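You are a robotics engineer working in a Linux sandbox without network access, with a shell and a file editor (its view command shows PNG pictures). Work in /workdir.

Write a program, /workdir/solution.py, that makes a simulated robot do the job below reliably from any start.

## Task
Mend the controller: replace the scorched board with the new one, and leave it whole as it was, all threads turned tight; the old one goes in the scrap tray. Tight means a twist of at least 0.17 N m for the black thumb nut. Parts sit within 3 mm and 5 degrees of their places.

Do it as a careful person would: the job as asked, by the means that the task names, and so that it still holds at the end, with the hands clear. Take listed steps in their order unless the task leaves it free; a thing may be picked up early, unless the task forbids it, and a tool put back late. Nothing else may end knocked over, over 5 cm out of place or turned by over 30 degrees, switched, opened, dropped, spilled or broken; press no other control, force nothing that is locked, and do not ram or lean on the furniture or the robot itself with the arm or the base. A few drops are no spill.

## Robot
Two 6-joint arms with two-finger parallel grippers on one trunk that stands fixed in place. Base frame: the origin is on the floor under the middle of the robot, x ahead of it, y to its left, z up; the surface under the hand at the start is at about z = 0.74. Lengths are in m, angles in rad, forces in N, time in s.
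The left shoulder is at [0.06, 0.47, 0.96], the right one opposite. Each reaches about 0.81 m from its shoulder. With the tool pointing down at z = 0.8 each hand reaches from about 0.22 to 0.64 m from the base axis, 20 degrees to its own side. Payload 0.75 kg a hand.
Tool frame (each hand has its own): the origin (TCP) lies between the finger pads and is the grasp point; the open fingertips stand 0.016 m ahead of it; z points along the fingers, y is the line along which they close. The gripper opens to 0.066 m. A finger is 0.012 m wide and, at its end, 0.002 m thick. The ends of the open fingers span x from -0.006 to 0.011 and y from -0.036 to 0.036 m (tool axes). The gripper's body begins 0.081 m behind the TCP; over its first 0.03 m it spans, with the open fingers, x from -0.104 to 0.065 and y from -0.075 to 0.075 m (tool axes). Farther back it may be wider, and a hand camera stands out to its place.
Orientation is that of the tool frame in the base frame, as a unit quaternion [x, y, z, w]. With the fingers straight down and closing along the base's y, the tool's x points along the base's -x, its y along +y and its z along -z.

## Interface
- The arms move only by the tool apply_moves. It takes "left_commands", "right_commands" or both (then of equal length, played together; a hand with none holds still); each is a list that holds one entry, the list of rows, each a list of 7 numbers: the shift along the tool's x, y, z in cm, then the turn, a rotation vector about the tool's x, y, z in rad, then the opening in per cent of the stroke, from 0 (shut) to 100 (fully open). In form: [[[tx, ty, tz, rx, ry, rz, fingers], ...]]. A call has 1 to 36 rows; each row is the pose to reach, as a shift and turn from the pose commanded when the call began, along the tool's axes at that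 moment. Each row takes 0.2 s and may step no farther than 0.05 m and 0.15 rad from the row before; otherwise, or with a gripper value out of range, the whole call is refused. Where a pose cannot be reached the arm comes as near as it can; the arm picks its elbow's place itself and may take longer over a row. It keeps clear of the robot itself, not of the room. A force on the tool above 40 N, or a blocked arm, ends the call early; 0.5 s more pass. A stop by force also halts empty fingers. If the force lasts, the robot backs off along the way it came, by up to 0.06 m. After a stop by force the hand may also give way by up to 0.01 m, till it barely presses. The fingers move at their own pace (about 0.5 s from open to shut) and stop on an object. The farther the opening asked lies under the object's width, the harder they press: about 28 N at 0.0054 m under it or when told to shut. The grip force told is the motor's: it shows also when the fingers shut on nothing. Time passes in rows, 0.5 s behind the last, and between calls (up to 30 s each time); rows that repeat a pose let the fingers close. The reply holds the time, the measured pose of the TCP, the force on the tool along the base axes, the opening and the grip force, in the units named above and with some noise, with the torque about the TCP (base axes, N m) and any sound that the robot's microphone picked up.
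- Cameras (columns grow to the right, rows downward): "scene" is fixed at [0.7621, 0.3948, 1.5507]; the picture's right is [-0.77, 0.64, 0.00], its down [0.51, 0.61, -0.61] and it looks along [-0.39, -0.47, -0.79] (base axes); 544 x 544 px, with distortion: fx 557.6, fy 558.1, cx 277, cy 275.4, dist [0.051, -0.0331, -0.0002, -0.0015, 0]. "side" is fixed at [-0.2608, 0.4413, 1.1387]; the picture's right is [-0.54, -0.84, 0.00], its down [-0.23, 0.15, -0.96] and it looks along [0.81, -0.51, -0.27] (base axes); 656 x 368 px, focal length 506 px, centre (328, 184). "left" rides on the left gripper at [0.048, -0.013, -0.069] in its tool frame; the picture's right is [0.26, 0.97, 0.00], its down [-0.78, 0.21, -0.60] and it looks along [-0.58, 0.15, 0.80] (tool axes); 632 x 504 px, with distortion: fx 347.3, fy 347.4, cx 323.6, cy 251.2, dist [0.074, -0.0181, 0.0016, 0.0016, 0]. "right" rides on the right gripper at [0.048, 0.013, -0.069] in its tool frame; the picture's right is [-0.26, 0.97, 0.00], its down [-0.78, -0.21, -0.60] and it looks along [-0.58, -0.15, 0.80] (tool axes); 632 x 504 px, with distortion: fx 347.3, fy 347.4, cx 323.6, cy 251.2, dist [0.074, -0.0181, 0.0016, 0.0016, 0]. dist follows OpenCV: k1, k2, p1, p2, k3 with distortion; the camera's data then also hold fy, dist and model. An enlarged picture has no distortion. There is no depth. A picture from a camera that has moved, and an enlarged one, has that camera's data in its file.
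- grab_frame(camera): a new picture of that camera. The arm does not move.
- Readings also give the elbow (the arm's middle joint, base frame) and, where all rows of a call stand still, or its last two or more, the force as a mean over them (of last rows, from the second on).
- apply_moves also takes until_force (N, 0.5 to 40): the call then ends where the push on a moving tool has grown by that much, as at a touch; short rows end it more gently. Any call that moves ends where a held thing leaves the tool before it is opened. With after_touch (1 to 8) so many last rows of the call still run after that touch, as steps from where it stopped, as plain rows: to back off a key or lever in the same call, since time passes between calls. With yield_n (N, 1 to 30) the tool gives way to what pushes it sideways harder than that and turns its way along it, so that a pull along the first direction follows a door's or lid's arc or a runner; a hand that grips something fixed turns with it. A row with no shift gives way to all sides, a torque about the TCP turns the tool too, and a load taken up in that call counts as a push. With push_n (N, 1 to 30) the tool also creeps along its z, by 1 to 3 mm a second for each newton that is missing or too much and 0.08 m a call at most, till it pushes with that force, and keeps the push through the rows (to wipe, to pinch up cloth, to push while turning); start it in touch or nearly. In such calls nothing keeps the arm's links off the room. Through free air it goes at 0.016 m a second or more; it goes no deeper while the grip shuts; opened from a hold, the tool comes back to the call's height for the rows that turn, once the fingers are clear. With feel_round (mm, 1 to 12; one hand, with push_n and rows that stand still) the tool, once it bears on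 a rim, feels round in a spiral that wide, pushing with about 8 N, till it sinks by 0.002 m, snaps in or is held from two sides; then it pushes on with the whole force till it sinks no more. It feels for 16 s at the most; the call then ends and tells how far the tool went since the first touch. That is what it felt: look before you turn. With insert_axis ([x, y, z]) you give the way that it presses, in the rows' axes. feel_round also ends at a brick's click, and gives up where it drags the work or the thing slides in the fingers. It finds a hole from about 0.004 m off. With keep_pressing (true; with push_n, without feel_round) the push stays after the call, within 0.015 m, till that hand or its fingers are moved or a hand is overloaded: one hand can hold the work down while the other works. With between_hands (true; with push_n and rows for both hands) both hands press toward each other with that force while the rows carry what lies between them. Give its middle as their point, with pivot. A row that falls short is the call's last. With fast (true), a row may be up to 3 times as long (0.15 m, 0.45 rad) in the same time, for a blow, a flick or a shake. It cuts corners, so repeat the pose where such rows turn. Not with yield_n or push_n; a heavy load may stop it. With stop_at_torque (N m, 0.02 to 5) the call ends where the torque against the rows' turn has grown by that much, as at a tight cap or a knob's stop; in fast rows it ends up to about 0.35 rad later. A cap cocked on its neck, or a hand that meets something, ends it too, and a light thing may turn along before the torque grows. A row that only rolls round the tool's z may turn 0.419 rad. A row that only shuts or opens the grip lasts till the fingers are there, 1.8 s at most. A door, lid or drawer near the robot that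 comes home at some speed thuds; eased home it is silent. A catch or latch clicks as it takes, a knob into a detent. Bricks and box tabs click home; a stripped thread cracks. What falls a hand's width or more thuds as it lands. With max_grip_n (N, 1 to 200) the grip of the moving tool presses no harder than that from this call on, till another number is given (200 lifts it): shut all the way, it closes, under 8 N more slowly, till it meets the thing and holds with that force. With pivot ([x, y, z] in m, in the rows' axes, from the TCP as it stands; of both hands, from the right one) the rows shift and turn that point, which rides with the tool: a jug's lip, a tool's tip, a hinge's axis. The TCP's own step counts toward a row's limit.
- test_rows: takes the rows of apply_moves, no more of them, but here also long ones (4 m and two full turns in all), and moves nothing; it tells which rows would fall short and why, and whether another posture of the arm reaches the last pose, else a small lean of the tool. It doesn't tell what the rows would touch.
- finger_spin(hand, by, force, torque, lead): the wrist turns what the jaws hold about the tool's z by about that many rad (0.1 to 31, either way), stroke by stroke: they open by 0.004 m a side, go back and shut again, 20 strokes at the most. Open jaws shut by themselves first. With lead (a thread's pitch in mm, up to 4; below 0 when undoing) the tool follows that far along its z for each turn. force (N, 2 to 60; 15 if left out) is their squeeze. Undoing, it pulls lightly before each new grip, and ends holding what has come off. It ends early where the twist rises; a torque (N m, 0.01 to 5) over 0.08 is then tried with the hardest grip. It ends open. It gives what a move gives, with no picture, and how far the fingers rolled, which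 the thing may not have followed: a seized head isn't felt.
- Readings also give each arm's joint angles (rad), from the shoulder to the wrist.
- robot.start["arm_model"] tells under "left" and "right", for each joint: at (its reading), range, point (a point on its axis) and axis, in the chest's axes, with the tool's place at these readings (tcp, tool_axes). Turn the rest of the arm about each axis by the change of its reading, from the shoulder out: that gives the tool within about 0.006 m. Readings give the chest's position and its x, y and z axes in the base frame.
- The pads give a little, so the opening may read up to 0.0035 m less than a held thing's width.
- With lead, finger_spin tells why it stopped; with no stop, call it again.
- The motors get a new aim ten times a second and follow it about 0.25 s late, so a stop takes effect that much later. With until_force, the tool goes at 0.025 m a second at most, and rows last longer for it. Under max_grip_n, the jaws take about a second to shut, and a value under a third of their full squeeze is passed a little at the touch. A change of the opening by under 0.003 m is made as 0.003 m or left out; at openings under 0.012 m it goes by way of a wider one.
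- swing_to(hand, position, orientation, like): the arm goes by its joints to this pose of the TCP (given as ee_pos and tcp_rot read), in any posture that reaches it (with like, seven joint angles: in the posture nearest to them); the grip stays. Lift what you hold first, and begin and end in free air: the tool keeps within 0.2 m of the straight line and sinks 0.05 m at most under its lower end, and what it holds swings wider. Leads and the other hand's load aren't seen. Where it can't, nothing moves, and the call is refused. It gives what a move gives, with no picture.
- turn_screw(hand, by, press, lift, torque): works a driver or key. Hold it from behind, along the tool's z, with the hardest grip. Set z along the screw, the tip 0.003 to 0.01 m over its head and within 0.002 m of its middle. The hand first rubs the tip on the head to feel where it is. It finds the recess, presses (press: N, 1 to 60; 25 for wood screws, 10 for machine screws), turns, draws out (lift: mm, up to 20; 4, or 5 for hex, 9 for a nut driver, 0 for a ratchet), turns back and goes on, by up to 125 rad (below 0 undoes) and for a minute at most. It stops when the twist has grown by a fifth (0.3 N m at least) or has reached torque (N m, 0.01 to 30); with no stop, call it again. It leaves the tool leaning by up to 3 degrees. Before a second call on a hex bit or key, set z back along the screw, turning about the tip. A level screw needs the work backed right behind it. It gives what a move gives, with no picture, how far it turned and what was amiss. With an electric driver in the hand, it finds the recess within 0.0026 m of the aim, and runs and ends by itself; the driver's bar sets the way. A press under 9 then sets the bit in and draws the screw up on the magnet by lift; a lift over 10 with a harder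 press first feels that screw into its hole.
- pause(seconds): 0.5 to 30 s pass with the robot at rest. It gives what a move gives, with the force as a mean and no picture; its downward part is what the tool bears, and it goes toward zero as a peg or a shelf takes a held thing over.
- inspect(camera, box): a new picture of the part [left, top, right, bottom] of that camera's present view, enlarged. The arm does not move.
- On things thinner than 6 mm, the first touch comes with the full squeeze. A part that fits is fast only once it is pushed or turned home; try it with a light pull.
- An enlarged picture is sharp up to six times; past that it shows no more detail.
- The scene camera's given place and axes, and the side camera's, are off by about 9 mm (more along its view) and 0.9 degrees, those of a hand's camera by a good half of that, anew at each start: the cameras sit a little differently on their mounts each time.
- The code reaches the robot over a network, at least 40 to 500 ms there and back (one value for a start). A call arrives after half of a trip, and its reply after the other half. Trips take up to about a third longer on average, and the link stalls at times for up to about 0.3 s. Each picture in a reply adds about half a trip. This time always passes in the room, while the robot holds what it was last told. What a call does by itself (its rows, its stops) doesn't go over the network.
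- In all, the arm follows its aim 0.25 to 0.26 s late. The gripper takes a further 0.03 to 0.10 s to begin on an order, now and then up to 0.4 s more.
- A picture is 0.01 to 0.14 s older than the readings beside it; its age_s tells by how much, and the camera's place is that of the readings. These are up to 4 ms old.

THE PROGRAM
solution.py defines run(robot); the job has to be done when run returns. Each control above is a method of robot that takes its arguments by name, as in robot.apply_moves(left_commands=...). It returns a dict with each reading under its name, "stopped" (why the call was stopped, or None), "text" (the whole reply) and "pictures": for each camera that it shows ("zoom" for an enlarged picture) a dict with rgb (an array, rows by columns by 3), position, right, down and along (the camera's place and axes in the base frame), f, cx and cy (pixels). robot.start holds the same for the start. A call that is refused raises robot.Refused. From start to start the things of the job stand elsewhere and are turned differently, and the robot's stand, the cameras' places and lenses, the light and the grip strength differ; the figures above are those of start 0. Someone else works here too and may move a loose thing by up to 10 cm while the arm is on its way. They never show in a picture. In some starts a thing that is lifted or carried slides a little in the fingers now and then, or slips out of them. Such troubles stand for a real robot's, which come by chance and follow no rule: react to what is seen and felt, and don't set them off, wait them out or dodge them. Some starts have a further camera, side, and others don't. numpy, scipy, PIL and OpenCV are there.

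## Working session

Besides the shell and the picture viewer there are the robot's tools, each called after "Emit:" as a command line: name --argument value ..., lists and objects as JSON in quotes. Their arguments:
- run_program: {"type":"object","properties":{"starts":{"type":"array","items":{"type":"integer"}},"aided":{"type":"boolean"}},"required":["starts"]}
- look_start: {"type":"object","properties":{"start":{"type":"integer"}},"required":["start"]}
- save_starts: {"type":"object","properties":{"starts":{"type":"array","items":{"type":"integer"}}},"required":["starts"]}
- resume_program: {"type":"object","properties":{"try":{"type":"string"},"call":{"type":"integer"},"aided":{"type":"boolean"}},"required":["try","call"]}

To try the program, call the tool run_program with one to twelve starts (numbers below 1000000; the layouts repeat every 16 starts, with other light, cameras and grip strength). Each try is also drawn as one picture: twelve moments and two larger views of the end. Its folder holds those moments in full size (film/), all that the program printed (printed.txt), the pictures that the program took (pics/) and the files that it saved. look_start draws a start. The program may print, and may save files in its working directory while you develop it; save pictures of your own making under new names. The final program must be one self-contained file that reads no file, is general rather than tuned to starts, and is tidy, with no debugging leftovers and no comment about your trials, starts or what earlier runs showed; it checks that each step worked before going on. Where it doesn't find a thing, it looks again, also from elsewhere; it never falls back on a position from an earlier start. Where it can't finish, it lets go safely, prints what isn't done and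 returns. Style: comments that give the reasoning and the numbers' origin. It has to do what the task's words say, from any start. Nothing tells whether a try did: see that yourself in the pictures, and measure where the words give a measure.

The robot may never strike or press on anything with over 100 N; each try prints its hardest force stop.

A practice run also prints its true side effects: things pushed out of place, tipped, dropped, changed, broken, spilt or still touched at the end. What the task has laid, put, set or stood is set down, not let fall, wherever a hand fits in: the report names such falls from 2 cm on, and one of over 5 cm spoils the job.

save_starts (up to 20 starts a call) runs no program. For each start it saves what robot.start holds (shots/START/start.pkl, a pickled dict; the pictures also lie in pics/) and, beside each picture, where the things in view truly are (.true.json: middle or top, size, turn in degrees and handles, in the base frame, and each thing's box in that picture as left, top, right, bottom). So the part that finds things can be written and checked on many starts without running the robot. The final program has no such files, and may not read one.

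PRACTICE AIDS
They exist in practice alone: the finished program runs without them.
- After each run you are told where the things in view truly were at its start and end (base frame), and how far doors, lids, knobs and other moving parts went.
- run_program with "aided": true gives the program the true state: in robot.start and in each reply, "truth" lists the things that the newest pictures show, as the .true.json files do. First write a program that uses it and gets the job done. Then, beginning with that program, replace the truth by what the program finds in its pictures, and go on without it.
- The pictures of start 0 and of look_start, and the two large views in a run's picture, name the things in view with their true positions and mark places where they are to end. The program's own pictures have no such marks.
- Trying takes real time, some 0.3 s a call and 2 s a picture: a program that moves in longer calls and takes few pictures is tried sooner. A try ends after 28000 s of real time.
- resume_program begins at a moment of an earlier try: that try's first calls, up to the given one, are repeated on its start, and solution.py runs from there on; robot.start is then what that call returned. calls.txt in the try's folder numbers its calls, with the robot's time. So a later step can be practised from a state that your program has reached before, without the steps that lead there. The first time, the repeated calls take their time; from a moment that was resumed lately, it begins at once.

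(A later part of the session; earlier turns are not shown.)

```bash
cd /workdir; ls; wc -l src/*.py dev/*; cat dev/mk2.sh; cat dev/dbg2.py
```

```text
__pycache__
dev
old
pics
runs
shots
solution.py
src
start0
    70 src/a_geo.py
   378 src/b_vis.py
   141 src/c_models.py
   260 src/d_arm.py
    58 src/e_world.py
   210 src/f_cell.py
   238 src/g_hands.py
   527 src/h_job.py
    20 dev/an1.py
    14 dev/col.py
    28 dev/dbg.py
    50 dev/dbg2.py
    70 dev/dv.py
    28 dev/e1.py
    34 dev/e10.py
    29 dev/e11.py
    10 dev/e12.py
    15 dev/e13.py
    32 dev/e14.py
     9 dev/e15.py
    15 dev/e2.py
    24 dev/e3.py
    27 dev/e4.py
    37 dev/e5.py
    21 dev/e6.py
    17 dev/e7.py
     7 dev/e8.py
    29 dev/e9.py
    25 dev/kin.py
    24 dev/kin_body.py
     2 dev/lastlog
    29 dev/lay.py
    10 dev/m1.py
    18 dev/m10.py
     8 dev/m11.py
    11 dev/m12.py
    13 dev/m13.py
     9 dev/m14.py
    26 dev/m15.py
    26 dev/m16.py
    17 dev/m17.py
    25 dev/m18.py
     8 dev/m19.py
    12 dev/m2.py
    12 dev/m20.py
    20 dev/m21.py
    12 dev/m22.py
    16 dev/m23.py
     8 dev/m24.py
    22 dev/m3.py
    21 dev/m4.py
    18 dev/m5.py
    48 dev/m6.py
    20 dev/m7.py
    18 dev/m8.py
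    44 dev/m9.py
     2 dev/mk.sh
     4 dev/mk2.sh
    10 dev/mont.py
    20 dev/off.py
     9 dev/plot.py
     6 dev/sub.py
    23 dev/x1.py
    21 dev/x2.py
     6 dev/x3.py
    47 dev/xlib.py
    44 dev/xw.py
  3112 total
#!/bin/bash
# usage: mk2.sh [run_dir step [until [extra.py]]]
cd /workdir; R=None; [ -n "$1" ] && [ "$1" != - ] && { R="'/workdir/runs/$1/ck$2.pkl'"; grep -E "=== (step|end) $2 " runs/$1/log.txt; }
( cat src/[a-h]_*.py dev/dbg2.py; echo "RESUME=$R; UNTIL=${3:-None}"; [ -n "$4" ] && cat dev/$4 ) > solution.py; python3 -m py_compile solution.py

import pickle, builtins, io, time, traceback
np.set_printoptions(precision=1, suppress=True, linewidth=250)
CALLS=[0];SHOT=[0]
def print(*a,**k):
    with open('log.txt','a') as f: builtins.print(*a,file=f,**k)
def tw(p):
    t=to_twist(p) if np.shape(p)==(4,4) else np.array(p)
    return '[%.1f %.1f %.1f | %.1f %.1f %.1f]'%tuple(t*[1e3,1e3,1e3,1/DEG,1/DEG,1/DEG])
def shot(picture,fit,tag):
    im=np.ascontiguousarray(picture.rgb[:,:,::-1])
    if fit is not None and hasattr(fit,'hits') and len(fit.hits)==len(fit.trace.pixels):
        for p,h in zip(fit.trace.pixels,fit.hits): im[int(round(p[1])),int(round(p[0]))]=(0,255,0) if h else (0,0,255)
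    SHOT[0]+=1;cv2.imwrite('s%03d_c%d_%s.jpg'%(SHOT[0],CALLS[0],tag.replace(' ','_')),im,[1,92])
class Proxy:
    def __init__(s,r): s.r=r;s.start=r.start;s.Refused=r.Refused;s.t=0
    def __getattr__(s,n):
        def f(**k):
            out=getattr(s.r,n)(**k);CALLS[0]+=1;s.t=out.get('t',s.t)
            if n=='apply_moves':
                if out['stopped']: print('  STOP',CALLS[0],out['stopped'][:150])
                h=[l for l in out['text'].splitlines() if 'heard' in l]
                if h: print('  HEARD',CALLS[0],h)
            return out
        return f
class P(pickle.Pickler):
    def persistent_id(s,o):
        if isinstance(o,Proxy): return 'robot'
        if isinstance(o,type) and globals().get(o.__name__) is o and o.__module__==Job.__module__: return o.__name__
def checkpoint(job,name):
    with open(name,'wb') as f: P(f).dump((job,CALLS[0]))
def thaw(path,robot):
    class U(pickle.Unpickler):
        def persistent_load(s,i): return robot if i=='robot' else globals()[i]
    job,CALLS[0]=U(open(path,'rb')).load()
    if 'mend' in globals(): mend(job)
    return job
_attempt=Job.attempt
def attempt(job,step,*a,**k):
    n=job.__dict__.get('step_no',0);checkpoint(job,'ck%d.pkl'%n);print('=== step',n,job.steps()[n][0],'call',CALLS[0],'t',job.robot.t,'cpu %.0f'%time.process_time())
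    _attempt(job,step,*a,**k);job.step_no=n+1
Job.attempt=attempt
def run(robot):
    robot=Proxy(robot)
    job=thaw(RESUME,robot) if RESUME else Job(robot)
    try:
        for name,step in job.steps()[job.__dict__.get('step_no',0):UNTIL]: job.attempt(step)
        checkpoint(job,'ck%d.pkl'%job.step_no);print('=== end',job.step_no,'call',CALLS[0],'t',robot.t)
        if 'extra' in globals(): extra(job)
    except Exception: print(traceback.format_exc()[-900:]);builtins.print('FAILED at step',job.__dict__.get('step_no',0))
```

```bash
cd /workdir; cat src/h_job.py
```

```text
# ---------------------------------------------------------------------------
# The job.
# ---------------------------------------------------------------------------

PITCH = 1 * MM      # of the studs' thread
THREAD = (STUD_TOP - PLINTH - HOOD_HEIGHT) * MM     # what stands out of the hood
SWING = 2.8         # rad either way that the wrist may roll, of its 3.05
ROUND_NUT = 0.034   # the fingers' opening round a nut
NUT_WIDTH, FAN_WIDTH = (0.017, 0.024), (0.036, 0.043)


def pinch(point, heading, lean=0.0, flipped=False):
    """The pose that brings the middle of the pads' ends to a point (mm)."""
    return hand_down(np.array(point) * MM, heading, lean * DEG, flipped) @ at_mm(-3, 0, -10)


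def fan_grips(foot, across):
    """The fan by two of its sides, with the fingertips 3 mm above the hood."""
    return [(0.004 * abs(np.sin(heading - np.pi / 2)) + 0.0008 * abs(lean),
             pinch((0, 0, foot + HOOD_HEIGHT + 9), heading, lean))
            for heading in np.arange(4) * np.pi / 2 if across or abs(np.sin(heading)) > 0.5
            for lean in (0, -12, 12)]


def nut_grip(heading):
    """The knurled head between the fingertips, with the wrist's roll on its axis."""
    return hand_down((0, 0, 19 * MM), heading)


def face_grips():
    """A board by its heat sink and its chips, so that its edges are free for the guides."""
    return [(0.003 * (heading < 0) + 0.0005 * abs(lean), pinch((3, 0, BOARD_HEIGHT - 10), heading, lean))
            for heading in (np.pi / 2, -np.pi / 2) for lean in (0, -10, 10, -20, 20)]


def pull_grips(x):
    """The board at x by its edges, above the guides, with the hand leaning off toward -x."""
    return [(cost, pinch((x, 0, 54), 0, lean, flipped))
            for cost, lean, flipped in ((0, 25, False), (0.006, 35, True), (0.01, 45, True))]


def hold_grips(x):
    """The board or post at x, with the hand leaning off the other way and its bulk outward."""
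    return [(cost, pinch((x, 0, 58), np.pi, lean, True)) for cost, lean in ((0, 45), (0.004, 38))]


class Job(Cell):

    def __init__(self, robot):
        super().__init__(robot)
        self.controller = self.new_thing("controller", None, None, (78, 38, 89), 150)
        self.rest = self.new_thing("card rest", rest_shape().join(board_shape(), REST_SEAT), REST_MARKS,
                                   (30, 35, 58), 120, 1.5)
        self.tray = self.new_thing("scrap tray", tray_shape(), TRAY_MARKS, (75, 55, 28), 70, 3)
        self.hood = self.new_thing("hood", loose_hood_shape(), hood_marks(0), (76, 33, 75), 150)
        self.nuts = [self.new_thing(f"{side} nut", nut_shape(), NUT_MARKS, (11, 11, 14), 24, 2)
                     for side in ("left", "right")]
        self.old = self.new_thing("scorched board", board_shape(0), None, (9, 23, 50), 60)
        self.new = self.new_thing("new board", board_shape(1), None, (9, 23, 50), 60)
        self.controller.weight = 6.5
        self.nuts_on, self.hood_on, self.boards = {0: 0.0, 1: 0.0}, True, {0: 0, 1: 0, 2: 0}
        self.facing, self.slot = np.eye(4), None
        self.home = self.workplace = None
        self.dress()

    def dress(self):
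        """Makes the controller's model what the controller now is."""
        if self.hood_on:
            self.controller.shape, self.controller.marks = shut_shape(self.nuts_on), SHUT_MARKS
        else:
            self.controller.shape = Shape().join(open_shape(self.boards), self.facing)
            self.controller.marks = OPEN_MARKS

    def seat(self, slot):
        return self.facing @ BOARD_SEATS[slot]

    # ----- looking round and planning -----

    def survey(self):
        pictures = []
        for hand in (self.right, self.left):
            for number, (x, y, heading, lean) in enumerate(((0.38, 0.3, 0.5, 0), (0.42, 0.15, 0.2, -0.25),
                                                            (0.27, 0.18, 0.1, -0.3))):
                hand.move(hand_down((x, y * hand.side, BENCH + 0.3), -heading * hand.side, lean), 0.02, STROKE)
                if number == 0 and not hand.find_fingers():
                    raise Upset(f"the {hand.name} camera doesn't show its fingers")
                pictures.append(hand.photo())
            hand.move(hand_down((0.3, 0.34 * hand.side, BENCH + 0.28)), 0.03)
        for thing in (self.controller, self.rest, self.tray):
            self.estimate.set(thing.name, (0.4, 0, -np.pi / 2), (1, 1, 1))
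            fits = [fit for fit in (self.search(picture, thing, 0.55) for picture in pictures) if fit]
            if not fits:
                raise Upset(f"the {thing.name} isn't found")
            best = max(fits, key=lambda fit: fit.merit)
            self.adopt(best, thing)
            for fit in fits:
                if fit is not best:
                    self.look(fit.picture, thing)
        for picture in pictures:
            self.chart.add(picture, self.standing())

    def carrier(self, place, heights):
        """How well, by which hand and with which grip the controller can be brought to a place."""
        options = []
        for hand in (self.right, self.left):
            for cost, grip in fan_grips(PLINTH, True):
                if min(hand.ease(at @ grip) for at in (self.controller.pose, place)) > 0:
                    worth = min(self.comfort(hand, at @ grip, heights, STROKE) for at in (self.controller.pose, place))
                    swing = abs(hand.angles_for(place @ grip)[5] - hand.angles_for(self.controller.pose @ grip)[5])
                    options.append((worth - cost - 0.02 * (swing > np.pi), hand, grip))
        return max(options, key=lambda option: option[0], default=(-1, None, None))

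    def needs(self):
        """The work at the controller: each a hand, the poses that would do, and its opening."""
        return ([(self.right, [(0, seat @ nut_grip(np.pi / 2))], ROUND_NUT) for seat in NUT_SEATS]
                + [(self.left, pull_grips(x), STROKE) for x in (SLOTS[2], SLOTS[0])]
                + [(self.right, hold_grips(x), STROKE) for x in (STUD_X, SLOTS[2])])

    def plan(self):
        """Picks where to work. Both hands have to get at the controller, and each reaches only
        a little past the middle, so it may have to be drawn nearer."""
        here = self.controller.pose
        others = self.standing(self.controller)
        heights = self.chart.heights(others)
        places = [flat(x, y, BENCH, yaw * DEG) for x in np.arange(0.24, 0.5, 0.015)
                  for y in np.arange(-0.15, 0.07, 0.015) for yaw in range(-120, -44, 15)]
        costs = [0.008 + 0.02 * norm(gap(here, at)[:3]) + 0.004 * abs(yaw_of(at) + np.pi / 2) for at in places]
        best, choice = -0.05, None
        for cost, place in sorted(zip([0] + costs, [here] + places), key=lambda item: item[0]):
            if cost and heights[self.chart.footprint(self.controller, 0.02, place)].any():
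                continue
            worth = AMPLE
            for hand, goals, opening in self.needs():
                if worth - cost > best:
                    worth = min(worth, self.choose(hand, place, goals, opening, (), heights)[0])
            if cost and worth - cost > best:
                # Carry it low: a way over other things counts against a place.
                way = [pose(here[:3, 3] + share * gap(here, place)[:3], rot(gap(here, place)[3:] * share) @ here[:3, :3])
                       for share in (0.25, 0.5, 0.75)]
                over = max(heights[self.chart.footprint(self.controller, 0.005, at)].max() for at in way)
                worth = min(worth, self.carrier(place, heights)[0] + 0.01) - 0.3 * over
            if worth - cost > best:
                best, choice = worth - cost, place
        if choice is None:
            raise Trouble("there is no room where both hands could work")
        self.home, self.workplace = here, choice
        print('plan', best, tw(here), tw(choice))  #dbg

    def move_controller(self, place):
        """Carries it by the fan, a finger's width above the bench."""
        hand = next((hand for hand in (self.right, self.left) if hand.held is self.controller), None)
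        if hand is None:
            if norm(gap(self.controller.pose, place) * (1, 1, 1, 0.1, 0.1, 0.1)) < 0.008:
                return
            _, hand, grip = self.carrier(place, self.chart.heights(self.standing(self.controller)))
            if hand is None:
                raise Trouble("no hand can carry the controller to its place")
            self.withdraw(self.left if hand is self.right else self.right)
            self.reach_for(hand, self.controller, [(0, grip)], STROKE, [(0.06, 0.006), (0.022, 0.002), (0, 0.0012)])
            self.clasp(hand, FAN_WIDTH)
            hand.hold(self.controller, inv(grip))
            hand.move(raised(hand.pose, 0.014), 0.003)
            hand.check_grasp()
        self.set_down(hand, place, STROKE)
        self.chart.add(self.find(hand, self.controller).picture, self.standing())

    def parking(self, thing, grips):
        """The nearest bare spot for a part that is out of the way of all the work."""
        hand, middle = self.right, self.controller.pose
        others = self.standing(thing)
        heights = self.chart.heights(others)
        work = [(worker, middle @ self.choose(worker, middle, goals, opening, [self.controller, thing])[1])
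                for worker, goals, opening in self.needs()[2:]]
        work.append((hand, self.rest.pose @ REST_SEAT @ self.choose(
            hand, self.rest.pose @ REST_SEAT, face_grips(), 0.03, [self.rest, thing])[1]))
        busy = np.vstack([carry(at, np.vstack([worker.body, worker.finger_points(0.03)])) for worker, at in work])
        small = thing is not self.hood
        if small and self.hood_on:
            heights[self.chart.footprint(self.hood, 0.01, self.parking(self.hood, fan_grips(0, False)))] = 0.01
        spots = [flat(x, y, BENCH, yaw * DEG) for x in np.arange(0.22, 0.6, 0.015) for y in np.arange(-0.5, 0.1, 0.015)
                 for yaw in ((0,) if small else (-90, -60, -120, -30, -150, 0))]
        spots.sort(key=lambda at: norm(gap(middle, at)[:3]) + 0.03 * abs(gap(middle, at)[5]) * (not small))
        for margin in (0.04, 0.025, 0.012):
            for spot in spots:
                if heights[self.chart.cells(spot[None, :3, 3])] or heights[self.chart.footprint(thing, margin, spot)].any():
                    continue
                low, high = thing.block(margin / 2)
                inside = carry(inv(spot), busy)
                if not np.all((inside > low) & (inside < high), axis=1).any() and all(
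                        self.choose(hand, raised(spot, rise), grips, STROKE, (), heights)[0] > margin / 2
                        for rise in (0, 0.1)):
                    return spot
        raise Trouble(f"there is no bare spot for the {thing.name}")

    # ----- taking it apart -----

    def over_nut(self, stud, height):
        """The grip of a nut that high on its stud, with the hand rolled as it is now."""
        heading = yaw_of(inv(self.controller.pose) @ self.right.pose) + np.pi
        return raised(NUT_SEATS[stud], height) @ nut_grip(heading)

    def reach_nut(self, stud):
        self.withdraw(self.left)
        grip = raised(NUT_SEATS[stud], self.nuts_on[stud]) @ nut_grip(np.pi / 2)
        self.reach_for(self.right, self.controller, [(0, grip)], ROUND_NUT, [(0.05, 0.006), (0.02, 0.002)])

    def wind_back(self, stud, to):
        """Lets go of a nut, rolls the wrist back to that angle, and centres on the nut anew."""
        hand = self.right
        hand.roll(to - hand.angles[5], ROUND_NUT)
        self.close_in(hand, self.controller, self.over_nut(stud, self.nuts_on[stud]), [(0, 0.0013)])

    def wind(self, stud, to, force, **options):
        """Turns a nut until the wrist is at that angle; tells whether it got there."""
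        hand, before = self.right, self.right.angles[5]
        done = hand.roll(to - before, 0, max_grip_n=force, **options)
        print('  wind %.2f M %.2f w %.4f F %.0f' % (hand.angles[5] - before, hand.torque, hand.width, hand.reply['right_grasp_force']), hand.force)  #dbg
        if not NUT_WIDTH[0] < hand.width < NUT_WIDTH[1]:
            raise Upset("the fingers missed the nut")
        self.nuts_on[stud] = np.clip(self.nuts_on[stud] - (hand.angles[5] - before) / (2 * np.pi) * PITCH, 0, THREAD)
        self.dress()
        self.controller.stirred(0.0007)
        return done

    def gauge(self, stud):
        """How high a nut is above its seat, by the hood's outline without it."""
        picture, nut = self.right.photo(), self.nuts[stud]
        shape = shut_shape({other: height for other, height in self.nuts_on.items() if other != stud})
        self.controller.shape = shape.join(nut.shape, inv(self.controller.pose) @ self.right.pose @ inv(nut_grip(0)), False)
        hood = self.sight(picture, self.controller)
        self.dress()
        if not hood:
            raise Upset("the hood isn't seen beside the nut")
        seat = hood.seen @ NUT_SEATS[stud]
        fit = max((Fit(picture, nut.shape, seat, spread(np.array([0.6, 0.6, 20]) * MM, 0.003), picture.fingers,
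                       begin=seat @ at_mm(0, 0, height)) for height in range(0, 22, 2)), key=lambda fit: fit.merit)
        print('  gauge %.2f/%d %.2f/%d' % (hood.share, hood.count, fit.share, fit.count), tw(inv(seat) @ fit.seen), 'count %.1f' % (self.nuts_on.get(stud, 9) * 1e3), self.right.force); shot(picture, fit, 'gauge')  #dbg
        return (inv(seat) @ fit.seen)[2, 3]

    def is_free(self, stud):
        """A light pull on the nut in the fingers: does it leave the stud?"""
        hand, start = self.right, self.right.pose
        hand.ease_to(raised(start, 0.006), relax=False)
        if self.gauge(stud) > THREAD + 0.0025:
            return True
        hand.ease_to(start)
        self.controller.stirred(0.001)
        return False

    def undo_nut(self, stud):
        hand, nut = self.right, self.nuts[stud]
        if stud in self.nuts_on:
            self.reach_nut(stud)
            for _ in range(12):
                self.wind_back(stud, SWING)
                self.wind(stud, -SWING, 15 if self.nuts_on[stud] else 200)
                # Never let go of a nut that is off.
                if self.nuts_on[stud] > THREAD - 1.1 * PITCH and self.is_free(stud):
                    break
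            else:
                raise Trouble(f"the {nut.name} doesn't come off")
            del self.nuts_on[stud]
            self.dress()
            hand.hold(nut, inv(nut_grip(0)))
            hand.move(raised(hand.pose, 0.015))
            hand.check_grasp()
        if hand.held is nut:
            self.park_nut()

    def park_nut(self):
        hand = self.right
        grips = [(0.002 * abs(heading), nut_grip(heading)) for heading in np.arange(-2, 3) * np.pi / 4]
        spot = self.parking(hand.held, grips)
        grip = self.choose(hand, spot, grips, ROUND_NUT, ())[1]
        self.set_down(hand, spot @ grip @ inv(nut_grip(0)), ROUND_NUT)

    def lift_hood(self):
        hand = self.right
        if self.hood_on:
            grip = self.reach_for(hand, self.controller, fan_grips(PLINTH, False), STROKE,
                                  [(0.06, 0.006), (0.022, 0.002), (0, 0.0008)])
            self.clasp(hand, FAN_WIDTH)
            hand.hold(self.hood, inv(grip) @ HOOD_SEAT)
            self.hood_on = False
            self.dress()
            # Straight up, until its rim is over the studs.
            start = hand.pose
            hand.ease_to(raised(start, 0.012), relax=False)
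            hand.follow(hand.path(raised(start, (STUD_TOP - PLINTH + 16) * MM), 0.01), free=False)
            self.controller.stirred(0.001)
            hand.check_grasp()
        if hand.held is self.hood:
            self.set_down(hand, self.parking(self.hood, [(0, inv(hand.grasp))]), STROKE)

    def tell_scorched(self):
        """Sound boards have bright heat sinks; the scorched one's is burnt brown."""
        fit = self.find(self.right, self.controller, 0.19)
        picture = fit.picture
        turned = Fit(picture, self.controller.shape, fit.seen @ flat(0, 0, 0, np.pi), spread(0.001, 0.01), picture.fingers)
        print('facing', fit.merit, turned.merit)  #dbg
        if turned.merit > fit.merit:
            self.facing, fit = self.facing @ flat(0, 0, 0, np.pi), turned
        fins = np.array([(x, y, BOARD_HEIGHT) for x in (2, 4, 6, 8) for y in 4.78 * np.arange(-3, 4)]) * MM
        light = np.array([np.median(picture.sample(picture.project(carry(fit.seen @ seat, fins)))[..., 0])
                          for seat in BOARD_SEATS])
        print('sinks', light)  #dbg
        if np.sort(light)[0] > 0.75 * np.sort(light)[1]:
            raise Upset("no board looks scorched")
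        self.slot = int(light.argmin())
        self.boards = {slot: int(slot != self.slot) for slot in range(3)}
        self.dress()

    def pull_board(self):
        """The socket holds with about 8 N and the open controller weighs 5.5 N, so the right
        hand keeps it down, by the last board or else by the post, while the left one pulls."""
        puller, holder, controller = self.left, self.right, self.controller
        x = self.seat(self.slot)[0, 3] / MM
        last = max(self.seat(slot)[0, 3] / MM for slot in range(3))
        at_post = x == last
        pull = self.choose(puller, controller.pose, pull_grips(x), STROKE, [controller])[1]
        hold = self.choose(holder, controller.pose, hold_grips(STUD_X if at_post else last), STROKE, [controller])[1]
        self.withdraw(holder)
        self.find(puller, controller, 0.19)
        self.travel(puller, controller.pose @ pull @ at_mm(0, 0, -70))
        self.reach_for(holder, controller, [(0, hold)], 0.03 if at_post else STROKE,
                       [(0.06, 0.006), (0.025, 0.002), (0, 0.001)])
        self.clasp(holder, (0.004, 0.011) if at_post else (0.033, 0.049), 200 if at_post else 20)
        holder.press(6)
        print('  hold', holder.force, tw(gap(holder.pose, controller.pose @ hold)))  #dbg
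        controller.stirred(0.002)
        self.close_in(puller, controller, pull, [(0.04, 0.004), (0.018, 0.002), (0, 0.0008)])
        self.clasp(puller, (0.033, 0.049), 20)
        start = puller.pose
        for rise in (0.008, 0.016, 0.026, 0.036):
            puller.ease_to(raised(start, rise), relax=False)
            holder.take(puller.reply)
            print('  pull', rise, tw(gap(start, puller.pose)), puller.force, puller.width, puller.heard, '|', holder.force, tw(gap(holder.pose, controller.pose @ hold)))  #dbg
        puller.hold(self.old, inv(pull) @ self.seat(self.slot))
        del self.boards[self.slot]
        self.dress()
        puller.move(raised(start, 0.065), 0.003)
        controller.stirred(0.002)
        self.track(puller, controller)
        self.let_go(holder, 0.03 if at_post else STROKE, 0.04)
        self.withdraw(holder)

    def scrap_board(self):
        """Lays it in the tray, tipped as near to flat as the hand can lean."""
        hand = self.left
        self.find(hand, self.tray, 0.27)
        # Tip it away from the side that the hand is on, until the hand leans 30 degrees past upright.
        lean = np.arcsin(inv(hand.grasp)[0, 2])
        tip = np.sign(lean) * min(abs(lean) + 32 * DEG, 75 * DEG)
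        lying = at_mm(-25 * np.sin(tip), 0, 5) @ pose(turn=rot(EY * tip))
        goals = [(0.002 * abs(np.sin(heading)), flat(0, 0, 0, heading) @ lying @ inv(hand.grasp))
                 for heading in np.arange(12) * np.pi / 6]
        goal = self.choose(hand, self.tray.pose, goals, 0.06, [self.tray])[1] @ hand.grasp
        self.travel(hand, raised(self.tray.pose @ goal, 0.05) @ inv(hand.grasp))
        hand.check_grasp()
        hand.move(raised(self.tray.pose @ goal, 0.007) @ inv(hand.grasp), 0.003)
        self.touch_down(hand, self.tray.pose @ goal)
        self.let_go(hand, 0.056, 0.06)
        self.find(hand, self.tray)
        self.withdraw(hand)

    # ----- putting it together -----

    def take_board(self):
        hand = self.right
        fit = self.find(hand, self.rest, 0.17)
        turned = Fit(fit.picture, self.rest.shape, fit.seen @ flat(0, 0, 0, np.pi), spread(0.001, 0.01), fit.picture.fingers)
        print('facing', fit.merit, turned.merit)  #dbg
        if turned.merit > fit.merit:
            self.adopt(turned, self.rest)
        seat = self.controller.pose @ self.seat(self.slot)
        grips = [(cost + max(0, 0.015 - hand.ease(seat @ grip)), REST_SEAT @ grip) for cost, grip in face_grips()]
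        grip = self.reach_for(hand, self.rest, grips, 0.028, [(0.045, 0.004), (0.022, 0.0015), (0, 0.0008)])
        self.clasp(hand, (0.008, 0.014))
        hand.hold(self.new, inv(grip) @ REST_SEAT)
        self.rest.shape, self.rest.size[2] = rest_shape(), 22 * MM
        hand.ease_to(raised(hand.pose, 0.03))
        self.track(hand, self.rest)

    def fit_board(self):
        hand, controller, seat = self.right, self.controller, self.seat(self.slot)
        if hand.held is not self.new:
            self.take_board()
        mouth = (GUIDE_TOP - SLOT_FLOOR) * MM

        def target(height):
            return raised(controller.pose @ seat, height) @ inv(hand.grasp)
        self.travel(hand, target(0.085))
        self.close_in(hand, controller, seat, [(0.08, 0.004), (mouth + 0.014, 0.001), (mouth + 0.003, 0.0004)])
        hand.ease_to(target(mouth - 0.007))
        print('  in', tw(gap(target(0), hand.pose)), hand.force)  #dbg
        if hand.pose[2, 3] > target(mouth - 0.003)[2, 3]:
            raise Upset("the new board didn't enter its guides")
        hand.ease_to(target(0), relax=False)
        print('  in', tw(gap(target(0), hand.pose)), hand.force)  #dbg
        hand.heard = ""
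        for force in (10, 16, 21, 26, 30):
            hand.press(force, target(0))
            print('  push', force, tw(gap(target(0), hand.pose)), hand.force, hand.heard)  #dbg
            if "snap" in hand.heard:
                break
        self.boards[self.slot] = 1
        self.dress()
        self.let_go(hand, 0.02, 0.05)
        controller.stirred(0.002)
        self.track(hand, controller)

    def fit_hood(self):
        hand, controller = self.right, self.controller
        if hand.held is not self.hood:
            seat = controller.pose @ HOOD_SEAT
            grips = [(cost + max(0, 0.02 - hand.ease(seat @ grip)), grip) for cost, grip in fan_grips(0, False)]
            grip = self.reach_for(hand, self.hood, grips, STROKE, [(0.07, 0.006), (0.022, 0.002), (0, 0.001)])
            self.clasp(hand, FAN_WIDTH)
            hand.hold(self.hood, inv(grip))
            hand.move(raised(hand.pose, 0.02))
            hand.check_grasp()
        over = (STUD_TOP - PLINTH + 12) * MM

        def target(height):
            return raised(controller.pose @ HOOD_SEAT, height) @ inv(hand.grasp)
        # The hood hides the base from straight above, so look from a little beyond it.
        beyond = inv(hand.grasp)[:3, 0] * (-0.045, -0.045, 0)
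        self.travel(hand, raised(controller.pose @ pose(beyond) @ HOOD_SEAT, over + 0.01) @ inv(hand.grasp))
        self.close_in(hand, controller, pose(beyond) @ HOOD_SEAT, [(over + 0.01, 0.005)])
        self.close_in(hand, controller, HOOD_SEAT, [(over, 0.001)])
        hand.follow(hand.path(target(0.03), 0.01))
        hand.move(target(0.012), 0.0004, tries=8)
        print('  hood', tw(gap(target(0), hand.pose)), hand.force); self.look(hand.photo(), controller)  #dbg
        hand.ease_to(target(-0.002))
        print('  hood', tw(gap(target(0), hand.pose)), hand.force)  #dbg
        self.hood_on = True
        self.dress()
        self.let_go(hand, STROKE, 0.04)
        self.track(hand, controller)

    def start_nut(self, stud):
        hand, controller, nut = self.right, self.controller, self.nuts[stud]
        if hand.held is not nut:
            grips = [(0.002 * abs(heading), flat(0, 0, 0, -yaw_of(nut.pose)) @ nut_grip(heading))
                     for heading in np.arange(-2, 3) * np.pi / 4]
            self.reach_for(hand, nut, grips, ROUND_NUT, [(0.07, 0.006), (0.02, 0.001), (0, 0.0005)])
            self.clasp(hand, NUT_WIDTH, 15)
            hand.hold(nut, inv(nut_grip(0)))
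            hand.move(raised(hand.pose, 0.02))
            hand.check_grasp()
        self.travel(hand, raised(controller.pose @ NUT_SEATS[stud], THREAD + 0.025) @ nut_grip(np.pi / 2))
        self.track(hand, controller)
        for _ in range(3):
            hand.roll(-SWING - hand.angles[5])
            seat = self.over_nut(stud, 0) @ inv(nut_grip(0))
            self.close_in(hand, controller, seat, [(THREAD + 0.012, 0.001), (THREAD + 0.003, 0.0005)])
            hand.ease_to(raised(controller.pose @ seat, THREAD - 0.003) @ inv(hand.grasp), relax=False)
            self.gauge(stud)  #dbg
            hand.roll(SWING - hand.angles[5])
            self.gauge(stud)  #dbg
            if not self.is_free(stud):
                hand.hold(None, None)
                self.nuts_on[stud] = THREAD - PITCH
                self.dress()
                return
        raise Upset(f"the {nut.name} doesn't take its thread")

    def fit_nut(self, stud):
        hand, nut = self.right, self.nuts[stud]
        if stud in self.nuts_on:
            self.reach_nut(stud)
        else:
            self.start_nut(stud)
        for _ in range(10):
            self.wind_back(stud, -SWING)
            if not self.wind(stud, SWING, 18, stop_at_torque=0.06):
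                break
        self.nuts_on[stud] = 0.0
        for _ in range(6):
            self.wind_back(stud, -1.0)
            if not self.wind(stud, 0.4, 200, step=0.07, stop_at_torque=0.21):
                break
        else:
            raise Upset(f"the {nut.name} doesn't get tight")
        hand.grip(ROUND_NUT)
        if self.gauge(stud) > 0.0015:
            raise Trouble(f"the {nut.name} is stuck above its seat")
        hand.move(raised(hand.pose, 0.03))

    def steps(self):
        return [("look round", self.survey), ("plan", self.plan),
                ("bring the controller within reach", lambda: self.move_controller(self.workplace)),
                ("undo the left nut", lambda: self.undo_nut(0)),
                ("undo the right nut", lambda: self.undo_nut(1)),
                ("lift off the hood", self.lift_hood),
                ("tell the scorched board", self.tell_scorched),
                ("pull the scorched board", self.pull_board),
                ("lay it in the scrap tray", self.scrap_board),
                ("fit the new board", self.fit_board),
                ("put the hood on", self.fit_hood),
                ("tighten the left nut", lambda: self.fit_nut(0)),
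                ("tighten the right nut", lambda: self.fit_nut(1)),
                ("put the controller back", lambda: self.move_controller(self.home))]

    def recover(self):
        """After an upset: notes what has been lost, lets go of what is fixed, and backs off."""
        for hand in (self.right, self.left):
            hand.take(self.robot.pause(seconds=0.5))
            if hand.held and hand.width < 0.003:
                hand.held.put(hand.pose @ hand.grasp, 0.03)
                hand.hold(None, None)
            if not hand.held and hand.opening == 0:
                hand.press(0)
                hand.grip(min(hand.width + 0.014, STROKE))
            if hand.pose[2, 3] < BENCH + 0.14:
                hand.move(raised(hand.pose, 0.03) if hand.held else hand.pose @ pose(-EZ * 0.05))

    def attempt(self, step):
        for _ in range(4):
            try:
                return step()
            except Upset as upset:
                print(f"Trying again, since {upset}.")
                self.recover()
        step()
```

```bash
cd /workdir; cat src/a_geo.py src/d_arm.py src/e_world.py
```

```text
from functools import cached_property

import cv2
import numpy as np
from scipy.spatial import ConvexHull
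from scipy.spatial.transform import Rotation

MM = 1e-3
DEG = np.pi / 180
EX, EY, EZ = np.eye(3)


# ---------------------------------------------------------------------------
# Poses: 4 x 4 matrices; a twist is a shift (m) and a rotation vector (rad).
# ---------------------------------------------------------------------------

def rot(vector):
    return cv2.Rodrigues(np.asarray(vector, float))[0]


def rotvec(matrix):
    return Rotation.from_matrix(matrix[:3, :3]).as_rotvec()


def pose(place=(0, 0, 0), turn=np.eye(3)):
    result = np.eye(4)
    result[:3, :3], result[:3, 3] = turn, place
    return result


def flat(x, y, z, yaw=0.0):
    return pose((x, y, z), rot(EZ * yaw))


def raised(p, height):
    return pose(EZ * height) @ p


def inv(p):
    return pose(-p[:3, :3].T @ p[:3, 3], p[:3, :3].T)


def carry(p, points):
    return np.asarray(points, float) @ p[:3, :3].T + p[:3, 3]


def from_twist(twist):
    return pose(twist[:3], rot(twist[3:]))


def to_twist(p):
    return np.r_[p[:3, 3], rotvec(p)]


def yaw_of(p):
    return np.arctan2(p[1, 0], p[0, 0])


def wrap(angle):
    return (angle + np.pi) % (2 * np.pi) - np.pi


def norm(vector):
    return float(np.linalg.norm(vector))


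def unit(vectors):
    vectors = np.asarray(vectors, float)
    return vectors / np.maximum(np.linalg.norm(vectors, axis=-1, keepdims=True), 1e-12)


# ---------------------------------------------------------------------------
# Moving: soft joints with friction, whose readings are some degrees off.
# ---------------------------------------------------------------------------

STROKE = 0.066
JOINTS = [0, 1, 3, 4, 5, 6]         # the third of the seven readings is a dummy
JITTER = np.array([1.2, 1.5, 2, 3, 3, 3]) * 1e-3    # chance error of a joint's resting place
STIFFNESS = np.array([200, 265, 350, 65, 90, 22])   # N m / rad: motor torque over the lag
ELBOW_STRAIGHT = np.arctan2(0.06, 0.30)             # the upper arm is cranked by 0.06 m
DOWN = np.diag([-1.0, 1.0, -1.0])   # fingers down, closing along y


class Upset(Exception):
    """A step didn't go as meant. It may be tried again after a fresh look."""


class Trouble(Exception):
    """A step didn't work, and trying again is no use."""


def hand_down(place, heading=0.0, lean=0.0, flipped=False):
    """A tool's pose. The fingers point down, or lean their tips toward the heading, and close
    across it. The camera trails behind them, unless the hand is flipped."""
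    return pose(place, rot(EZ * heading) @ rot(-EY * lean) @ DOWN @ rot(EZ * np.pi * flipped))


def gap(a, b):
    """The twist, in base axes and about a's origin, that takes pose a to pose b."""
    return np.r_[b[:3, 3] - a[:3, 3], rotvec(b[:3, :3] @ a[:3, :3].T)]


class Chain:
    """An arm's kinematics, from the model that the robot gives."""

    def __init__(self, model, chest):
        self.rest = np.array(model["at"])[JOINTS]
        self.limits = np.array(model["range"])[JOINTS]
        self.points = np.array(model["point"])[JOINTS] + chest
        self.axes = unit(np.array(model["axis"])[JOINTS])
        u, _, v = np.linalg.svd(np.array(model["tool_axes"]).T)
        self.tool = pose(np.array(model["tcp"]) + chest, u @ v)
        self.shoulder, elbow, wrist = self.points[[1, 2, 4]]
        self.span = norm(elbow - self.shoulder) + norm(wrist - elbow)
        self.wrist = carry(inv(self.tool), wrist)

    def unfold(self, angles):
        """The tool's pose, and each joint's point and axis."""
        link, points, axes = np.eye(4), [], []
        for point, axis, turn in zip(self.points, self.axes, angles - self.rest):
            points.append(carry(link, point))
            axes.append(link[:3, :3] @ axis)
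            spin = rot(axis * turn)
            link = link @ pose(point - spin @ point, spin)
        return link @ self.tool, np.array(points), np.array(axes)

    def forward(self, angles):
        return self.unfold(angles)[0]

    def rates(self, angles):
        tool, points, axes = self.unfold(angles)
        return tool, np.vstack([np.cross(axes, tool[:3, 3] - points).T, axes.T])

    def solve(self, target, seed):
        """The angles nearest to the seed for a pose, or the nearest that the elbow allows."""
        angles = np.array(seed, float)
        for _ in range(40):
            tool, rates = self.rates(angles)
            step = np.linalg.solve(rates.T @ rates + 1e-6 * np.eye(6), rates.T @ gap(tool, target))
            before = angles
            angles = angles + step / max(1, np.abs(step).max() / 0.4)
            angles[2] = max(angles[2], ELBOW_STRAIGHT + 0.02)
            if np.abs(angles - before).max() < 1e-6:
                break
        return angles


class Arm:
    """Takes a hand to true poses.

    The estimator supplies what the readings are off by (`error`: six joint offsets and a
    shift). Friction lets each joint stop short of its aim on either side, by up to 0.02 rad
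    at the shoulder, which is 12 mm at the hand. So every row aims beyond its goal by that
    play, joint by joint, and the play is learnt from where the joints come to rest.
    """

    def __init__(self, robot, name, estimate):
        self.robot, self.name, self.estimate = robot, name, estimate
        self.side = 1 if name == "left" else -1
        self.chain = Chain(robot.start["arm_model"][name], np.array(robot.start["chest position"]))
        self.take(robot.start)
        self.aim = self.chain.forward(self.angles)
        self.opening = self.width
        self.load = 0.0
        self.heard = ""
        self.play = np.c_[np.zeros(6), np.ones(6)]
        self.play_doubt = np.array([np.diag([0.005, 0.25]) ** 2] * 6)

    def take(self, reply):
        self.reply = reply
        self.read = pose(reply[self.name + "_ee_pos"],
                         Rotation.from_quat(reply[self.name + "_tcp_rot"]).as_matrix())
        self.angles = self.refined(np.array(reply[self.name + "_joint angles"])[JOINTS], self.read)
        self.width = reply[self.name + "_width"]
        self.force = np.array(reply.get(self.name + "_mean force", reply[self.name + "_contact_force"]))
        self.torque = np.array(reply[self.name + "_moment"]) @ self.read[:3, 2]

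    def refined(self, angles, read):
        """Joint angles refined by a pose that was read, each weighed by its noise: 0.12 mm
        and 1.2 mrad for the pose, 0.6 mrad for an angle."""
        tool, rates = self.chain.rates(angles)
        noise = rates @ rates.T * 0.6e-3 ** 2 + spread(0.12 * MM, 1.2e-3)
        return angles + 0.6e-3 ** 2 * rates.T @ np.linalg.solve(noise, gap(tool, read))

    @property
    def error(self):
        return self.estimate[self.name]

    def pose_at(self, angles, error=None):
        error = self.error if error is None else error
        return pose(error[6:]) @ self.chain.forward(angles + error[:6])

    @property
    def pose(self):
        return self.pose_at(self.angles)

    def angles_for(self, target, seed=None):
        """The readings at a true pose, elbow up, and with the wrist's roll within its range."""
        if seed is None:
            way = carry(target, self.chain.wrist) - self.chain.shoulder
            seed = np.array([-self.side * np.arctan2(way[1], way[0]), 0.4, 1.3, 0, 1.4, 0])
            seed[5] = rotvec(inv(self.chain.forward(seed)) @ target)[2]
        angles = self.chain.solve(pose(-self.error[6:]) @ target, seed + self.error[:6]) - self.error[:6]
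        angles[5] = wrap(angles[5])
        return angles

    def ease(self, target):
        """How far (m) a pose lies within reach. An angle to spare counts 0.1 m a radian, be it
        to a joint's limit or to the straight wrist, where two joints would fight."""
        spare = self.chain.span - norm(carry(target, self.chain.wrist) - self.chain.shoulder)
        if spare < 0:
            return spare
        angles = self.angles_for(target)
        low, high = self.chain.limits.T
        return min(spare, 0.1 * min(*(angles - low), *(high - angles), angles[4] - 0.15))

    def usual_play(self, angles):
        """Half the play of each joint; the shoulder's grows with the arm's overhang."""
        overhang = norm((self.chain.unfold(angles)[1][4] - self.chain.shoulder)[:2])
        return np.array([0.002, 0.004 + 0.028 * overhang, 0.005, 0.0015, 0.003, 0.0015])

    def lead(self, angles, force):
        """How far the aims have to lead the joints for the hand to exert a force."""
        return self.chain.rates(angles)[1][:3].T @ force / STIFFNESS

    def call(self, rows, **options):
        """Plays rows of twists from the present aim; tells whether they ran to their end."""
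        fingers = float(np.clip(100 * self.opening / STROKE, 0, 100))
        rows = [[*(row * np.array([100, 100, 100, 1, 1, 1])).round(5).tolist(), fingers] for row in rows]
        self.take(self.robot.apply_moves(**{self.name + "_commands": [rows]}, **options))
        self.heard += "".join(line for line in self.reply["text"].splitlines() if "heard" in line)
        if self.reply["stopped"]:
            # After a stop the robot aims at where the hand is.
            self.aim = self.chain.forward(self.angles + self.play[:, 0])
            self.play_doubt[:, 0, 0] += 0.008 ** 2
        return not self.reply["stopped"]

    def send(self, aims, opening=None, **options):
        """Plays joint aims as rows, with rows put in where a step would be too long."""
        self.opening = self.opening if opening is None else opening
        poses, last = [], self.aim
        for aim in np.clip(aims, *(self.chain.limits + (0.01, -0.01)).T):
            step = to_twist(inv(last) @ self.chain.forward(aim))
            count = int(max(norm(step[:3]) / 0.045, norm(step[3:]) / 0.14)) + 1
            poses += [last @ from_twist(step * (k + 1) / count) for k in range(count)]
            last = poses[-1]
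        while poses:
            turned = np.cumsum([norm(gap(a, b)[3:]) for a, b in zip([self.aim] + poses, poses)])
            count = min(36, int(np.sum(turned < 3.0)))
            if not self.call([to_twist(inv(self.aim) @ p) for p in poses[:count]], **options):
                raise Upset(f"the {self.name} hand was {self.reply['stopped']}")
            self.aim, poses = poses[count - 1], poses[count:]

    def roll(self, by, opening=None, step=0.41, **options):
        """Sets the fingers, and then turns the last joint alone, so that the others stay where
        their friction holds them. Tells whether the turn ran to its end."""
        count = int(abs(by) / step) + 1
        shares = np.arange(1, count + 1) / count
        if opening is not None:
            self.opening, shares = opening, np.r_[0, 0, shares]
        done = self.call([np.r_[np.zeros(5), by * share] for share in shares], **options)
        if done:
            self.aim = self.aim @ flat(0, 0, 0, by)
        return done

    def path(self, target, step=0.035, start=None):
        """Readings along a straight line. The turn follows the joints, so the roll can't wrap."""
        start = self.angles if start is None else start
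        origin, goal = self.pose_at(start), self.angles_for(target)
        count = int(max(norm(gap(origin, target)[:3]) / step, np.abs(goal - start).max() / 0.11)) + 1
        angles = []
        for share in np.arange(1, count) / count:
            seed = start + share * (goal - start)
            place = origin[:3, 3] + share * (target[:3, 3] - origin[:3, 3])
            angles.append(self.angles_for(pose(place, self.pose_at(seed)[:3, :3]), seed))
        return np.array(angles + [goal])

    def follow(self, path, opening=None, free=True, relax=True):
        """One pass along a path of readings. In free air it also teaches the play."""
        start = self.angles
        steps = np.diff(np.vstack([start, path]), axis=0)
        half = self.usual_play(path[-1])
        ways = np.sign(steps) * (np.abs(path[-1] - start) + np.abs(steps) > 0.06 * half)
        bearing = np.array([self.lead(angles, EZ * self.load) for angles in path])
        middle, reach = self.play[:, 0] + bearing, self.play[:, 1] * half
        # Take up the play first, so that all joints set off together. At the end let the aim
        # back to the middle of the play, where the joints don't creep on.
        aims = [start + middle[0] + 0.8 * ways[0] * reach, *(path + middle + ways * reach)]
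        aims += [aims[-1]] * 2 + [path[-1] + middle[-1]] * relax
        self.send(aims, opening)
        self.play_doubt[:, 0, 0] += (0.0005 + 0.006 * min(np.abs(path[-1] - start)[:3].max(), 1)) ** 2
        for j in range(6) if free else ():
            way, moved = ways[-1, j], self.angles[j] - start[j]
            if len(path) < 3 and abs(moved) > 0.001:
                way = np.sign(moved)
            if way:
                lead = way * max(way * aims[-1][j], way * aims[-2][j]) - self.angles[j] - bearing[-1, j]
                rates, doubt = np.array([1, way * half[j]]), self.play_doubt[j]
                gain = doubt @ rates / (rates @ doubt @ rates + JITTER[j] ** 2)
                self.play[j] += gain * (lead - rates @ self.play[j])
                self.play[j, 1] = np.clip(self.play[j, 1], 0.4, 1.8)
                self.play_doubt[j] = doubt - np.outer(gain, rates @ doubt) + np.diag([0, 0.02]) ** 2

    def miss(self, target):
        """A turn counts by what it does 3 cm from the fingertips; height matters least."""
        miss = gap(self.pose, target)
        return max(norm(miss[:3] * (1, 1, 0.6)), 0.03 * norm(miss[3:]))

    def move(self, target, within=0.01, opening=None, tries=5):
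        """Goes straight to a true pose in free air, and corrects until it is that near (m)."""
        for attempt in range(tries):
            if self.miss(target) < within and (attempt or opening is None):
                break
            self.follow(self.path(target), opening)

    def ease_to(self, target, relax=True):
        """One slow pass toward a pose, where the hand may meet something on the way."""
        self.follow(self.path(target, 0.003), free=False, relax=relax)

    def press(self, force, at=None):
        """Pushes straight down (N), over and above the joints' friction, or stops pushing."""
        angles = self.angles if at is None else self.angles_for(at, self.angles)
        lead = self.lead(angles, -EZ * force)
        friction = np.tanh(lead / 0.002) * self.play[:, 1] * self.usual_play(angles)
        last, aim = self.chain.solve(self.aim, self.angles), angles + self.play[:, 0] + lead + friction
        self.send([last + (aim - last) * min(k / 3, 1) for k in range(1, 7)])

    def grip(self, opening, force=200):
        """Sets the fingers; 200 N lifts the limit on their squeeze."""
        self.send([self.chain.solve(self.aim, self.angles)] * 4, opening, max_grip_n=force)

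# ---------------------------------------------------------------------------
# Knowing: one Kalman filter for the arms' errors and the places of the things.
# ---------------------------------------------------------------------------

class Estimate:
    """Named blocks of unknowns with a joint covariance.

    A thing that stands on the bench has x, y and yaw. Seeing it gives six numbers, so the
    other three, and every further look, go to correct the arm that carries the camera.
    """

    def __init__(self):
        self.value, self.doubt, self.slots = np.zeros(0), np.zeros((0, 0)), {}

    def set(self, name, value, spread):
        if name not in self.slots:
            self.slots[name] = np.arange(len(value)) + len(self.value)
            self.value = np.r_[self.value, value]
            self.doubt = np.pad(self.doubt, (0, len(value)))
        slots = self.slots[name]
        self.value[slots] = value
        self.doubt[slots], self.doubt[:, slots] = 0, 0
        self.loosen(name, spread)

    def loosen(self, name, spread):
        self.doubt[self.slots[name], self.slots[name]] += np.square(spread)

    def __getitem__(self, name):
        return self.value[self.slots[name]]

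    def __contains__(self, name):
        return name in self.slots

    def linearise(self, names, model):
        """A modelled pose, and its rates (in its own axes) over all unknowns."""
        expected = model(*(self[name] for name in names))
        rates = np.zeros((6, len(self.value)))
        for slot in np.concatenate([self.slots[name] for name in names]):
            nudged = self.value.copy()
            nudged[slot] += 1e-5
            rates[:, slot] = to_twist(inv(expected) @ model(*(nudged[self.slots[n]] for n in names))) / 1e-5
        return expected, rates

    def expect(self, names, model):
        expected, rates = self.linearise(names, model)
        return expected, rates @ self.doubt @ rates.T

    def update(self, names, model, seen, noise):
        """Takes in a measured pose; repeated, since the first guess may be degrees off."""
        before = self.value.copy()
        for _ in range(3):
            expected, rates = self.linearise(names, model)
            gain = self.doubt @ rates.T @ np.linalg.inv(rates @ self.doubt @ rates.T + noise)
            self.value = before + gain @ (to_twist(inv(expected) @ seen) + rates @ (self.value - before))
        self.doubt = self.doubt - gain @ rates @ self.doubt
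        self.doubt = (self.doubt + self.doubt.T) / 2
```

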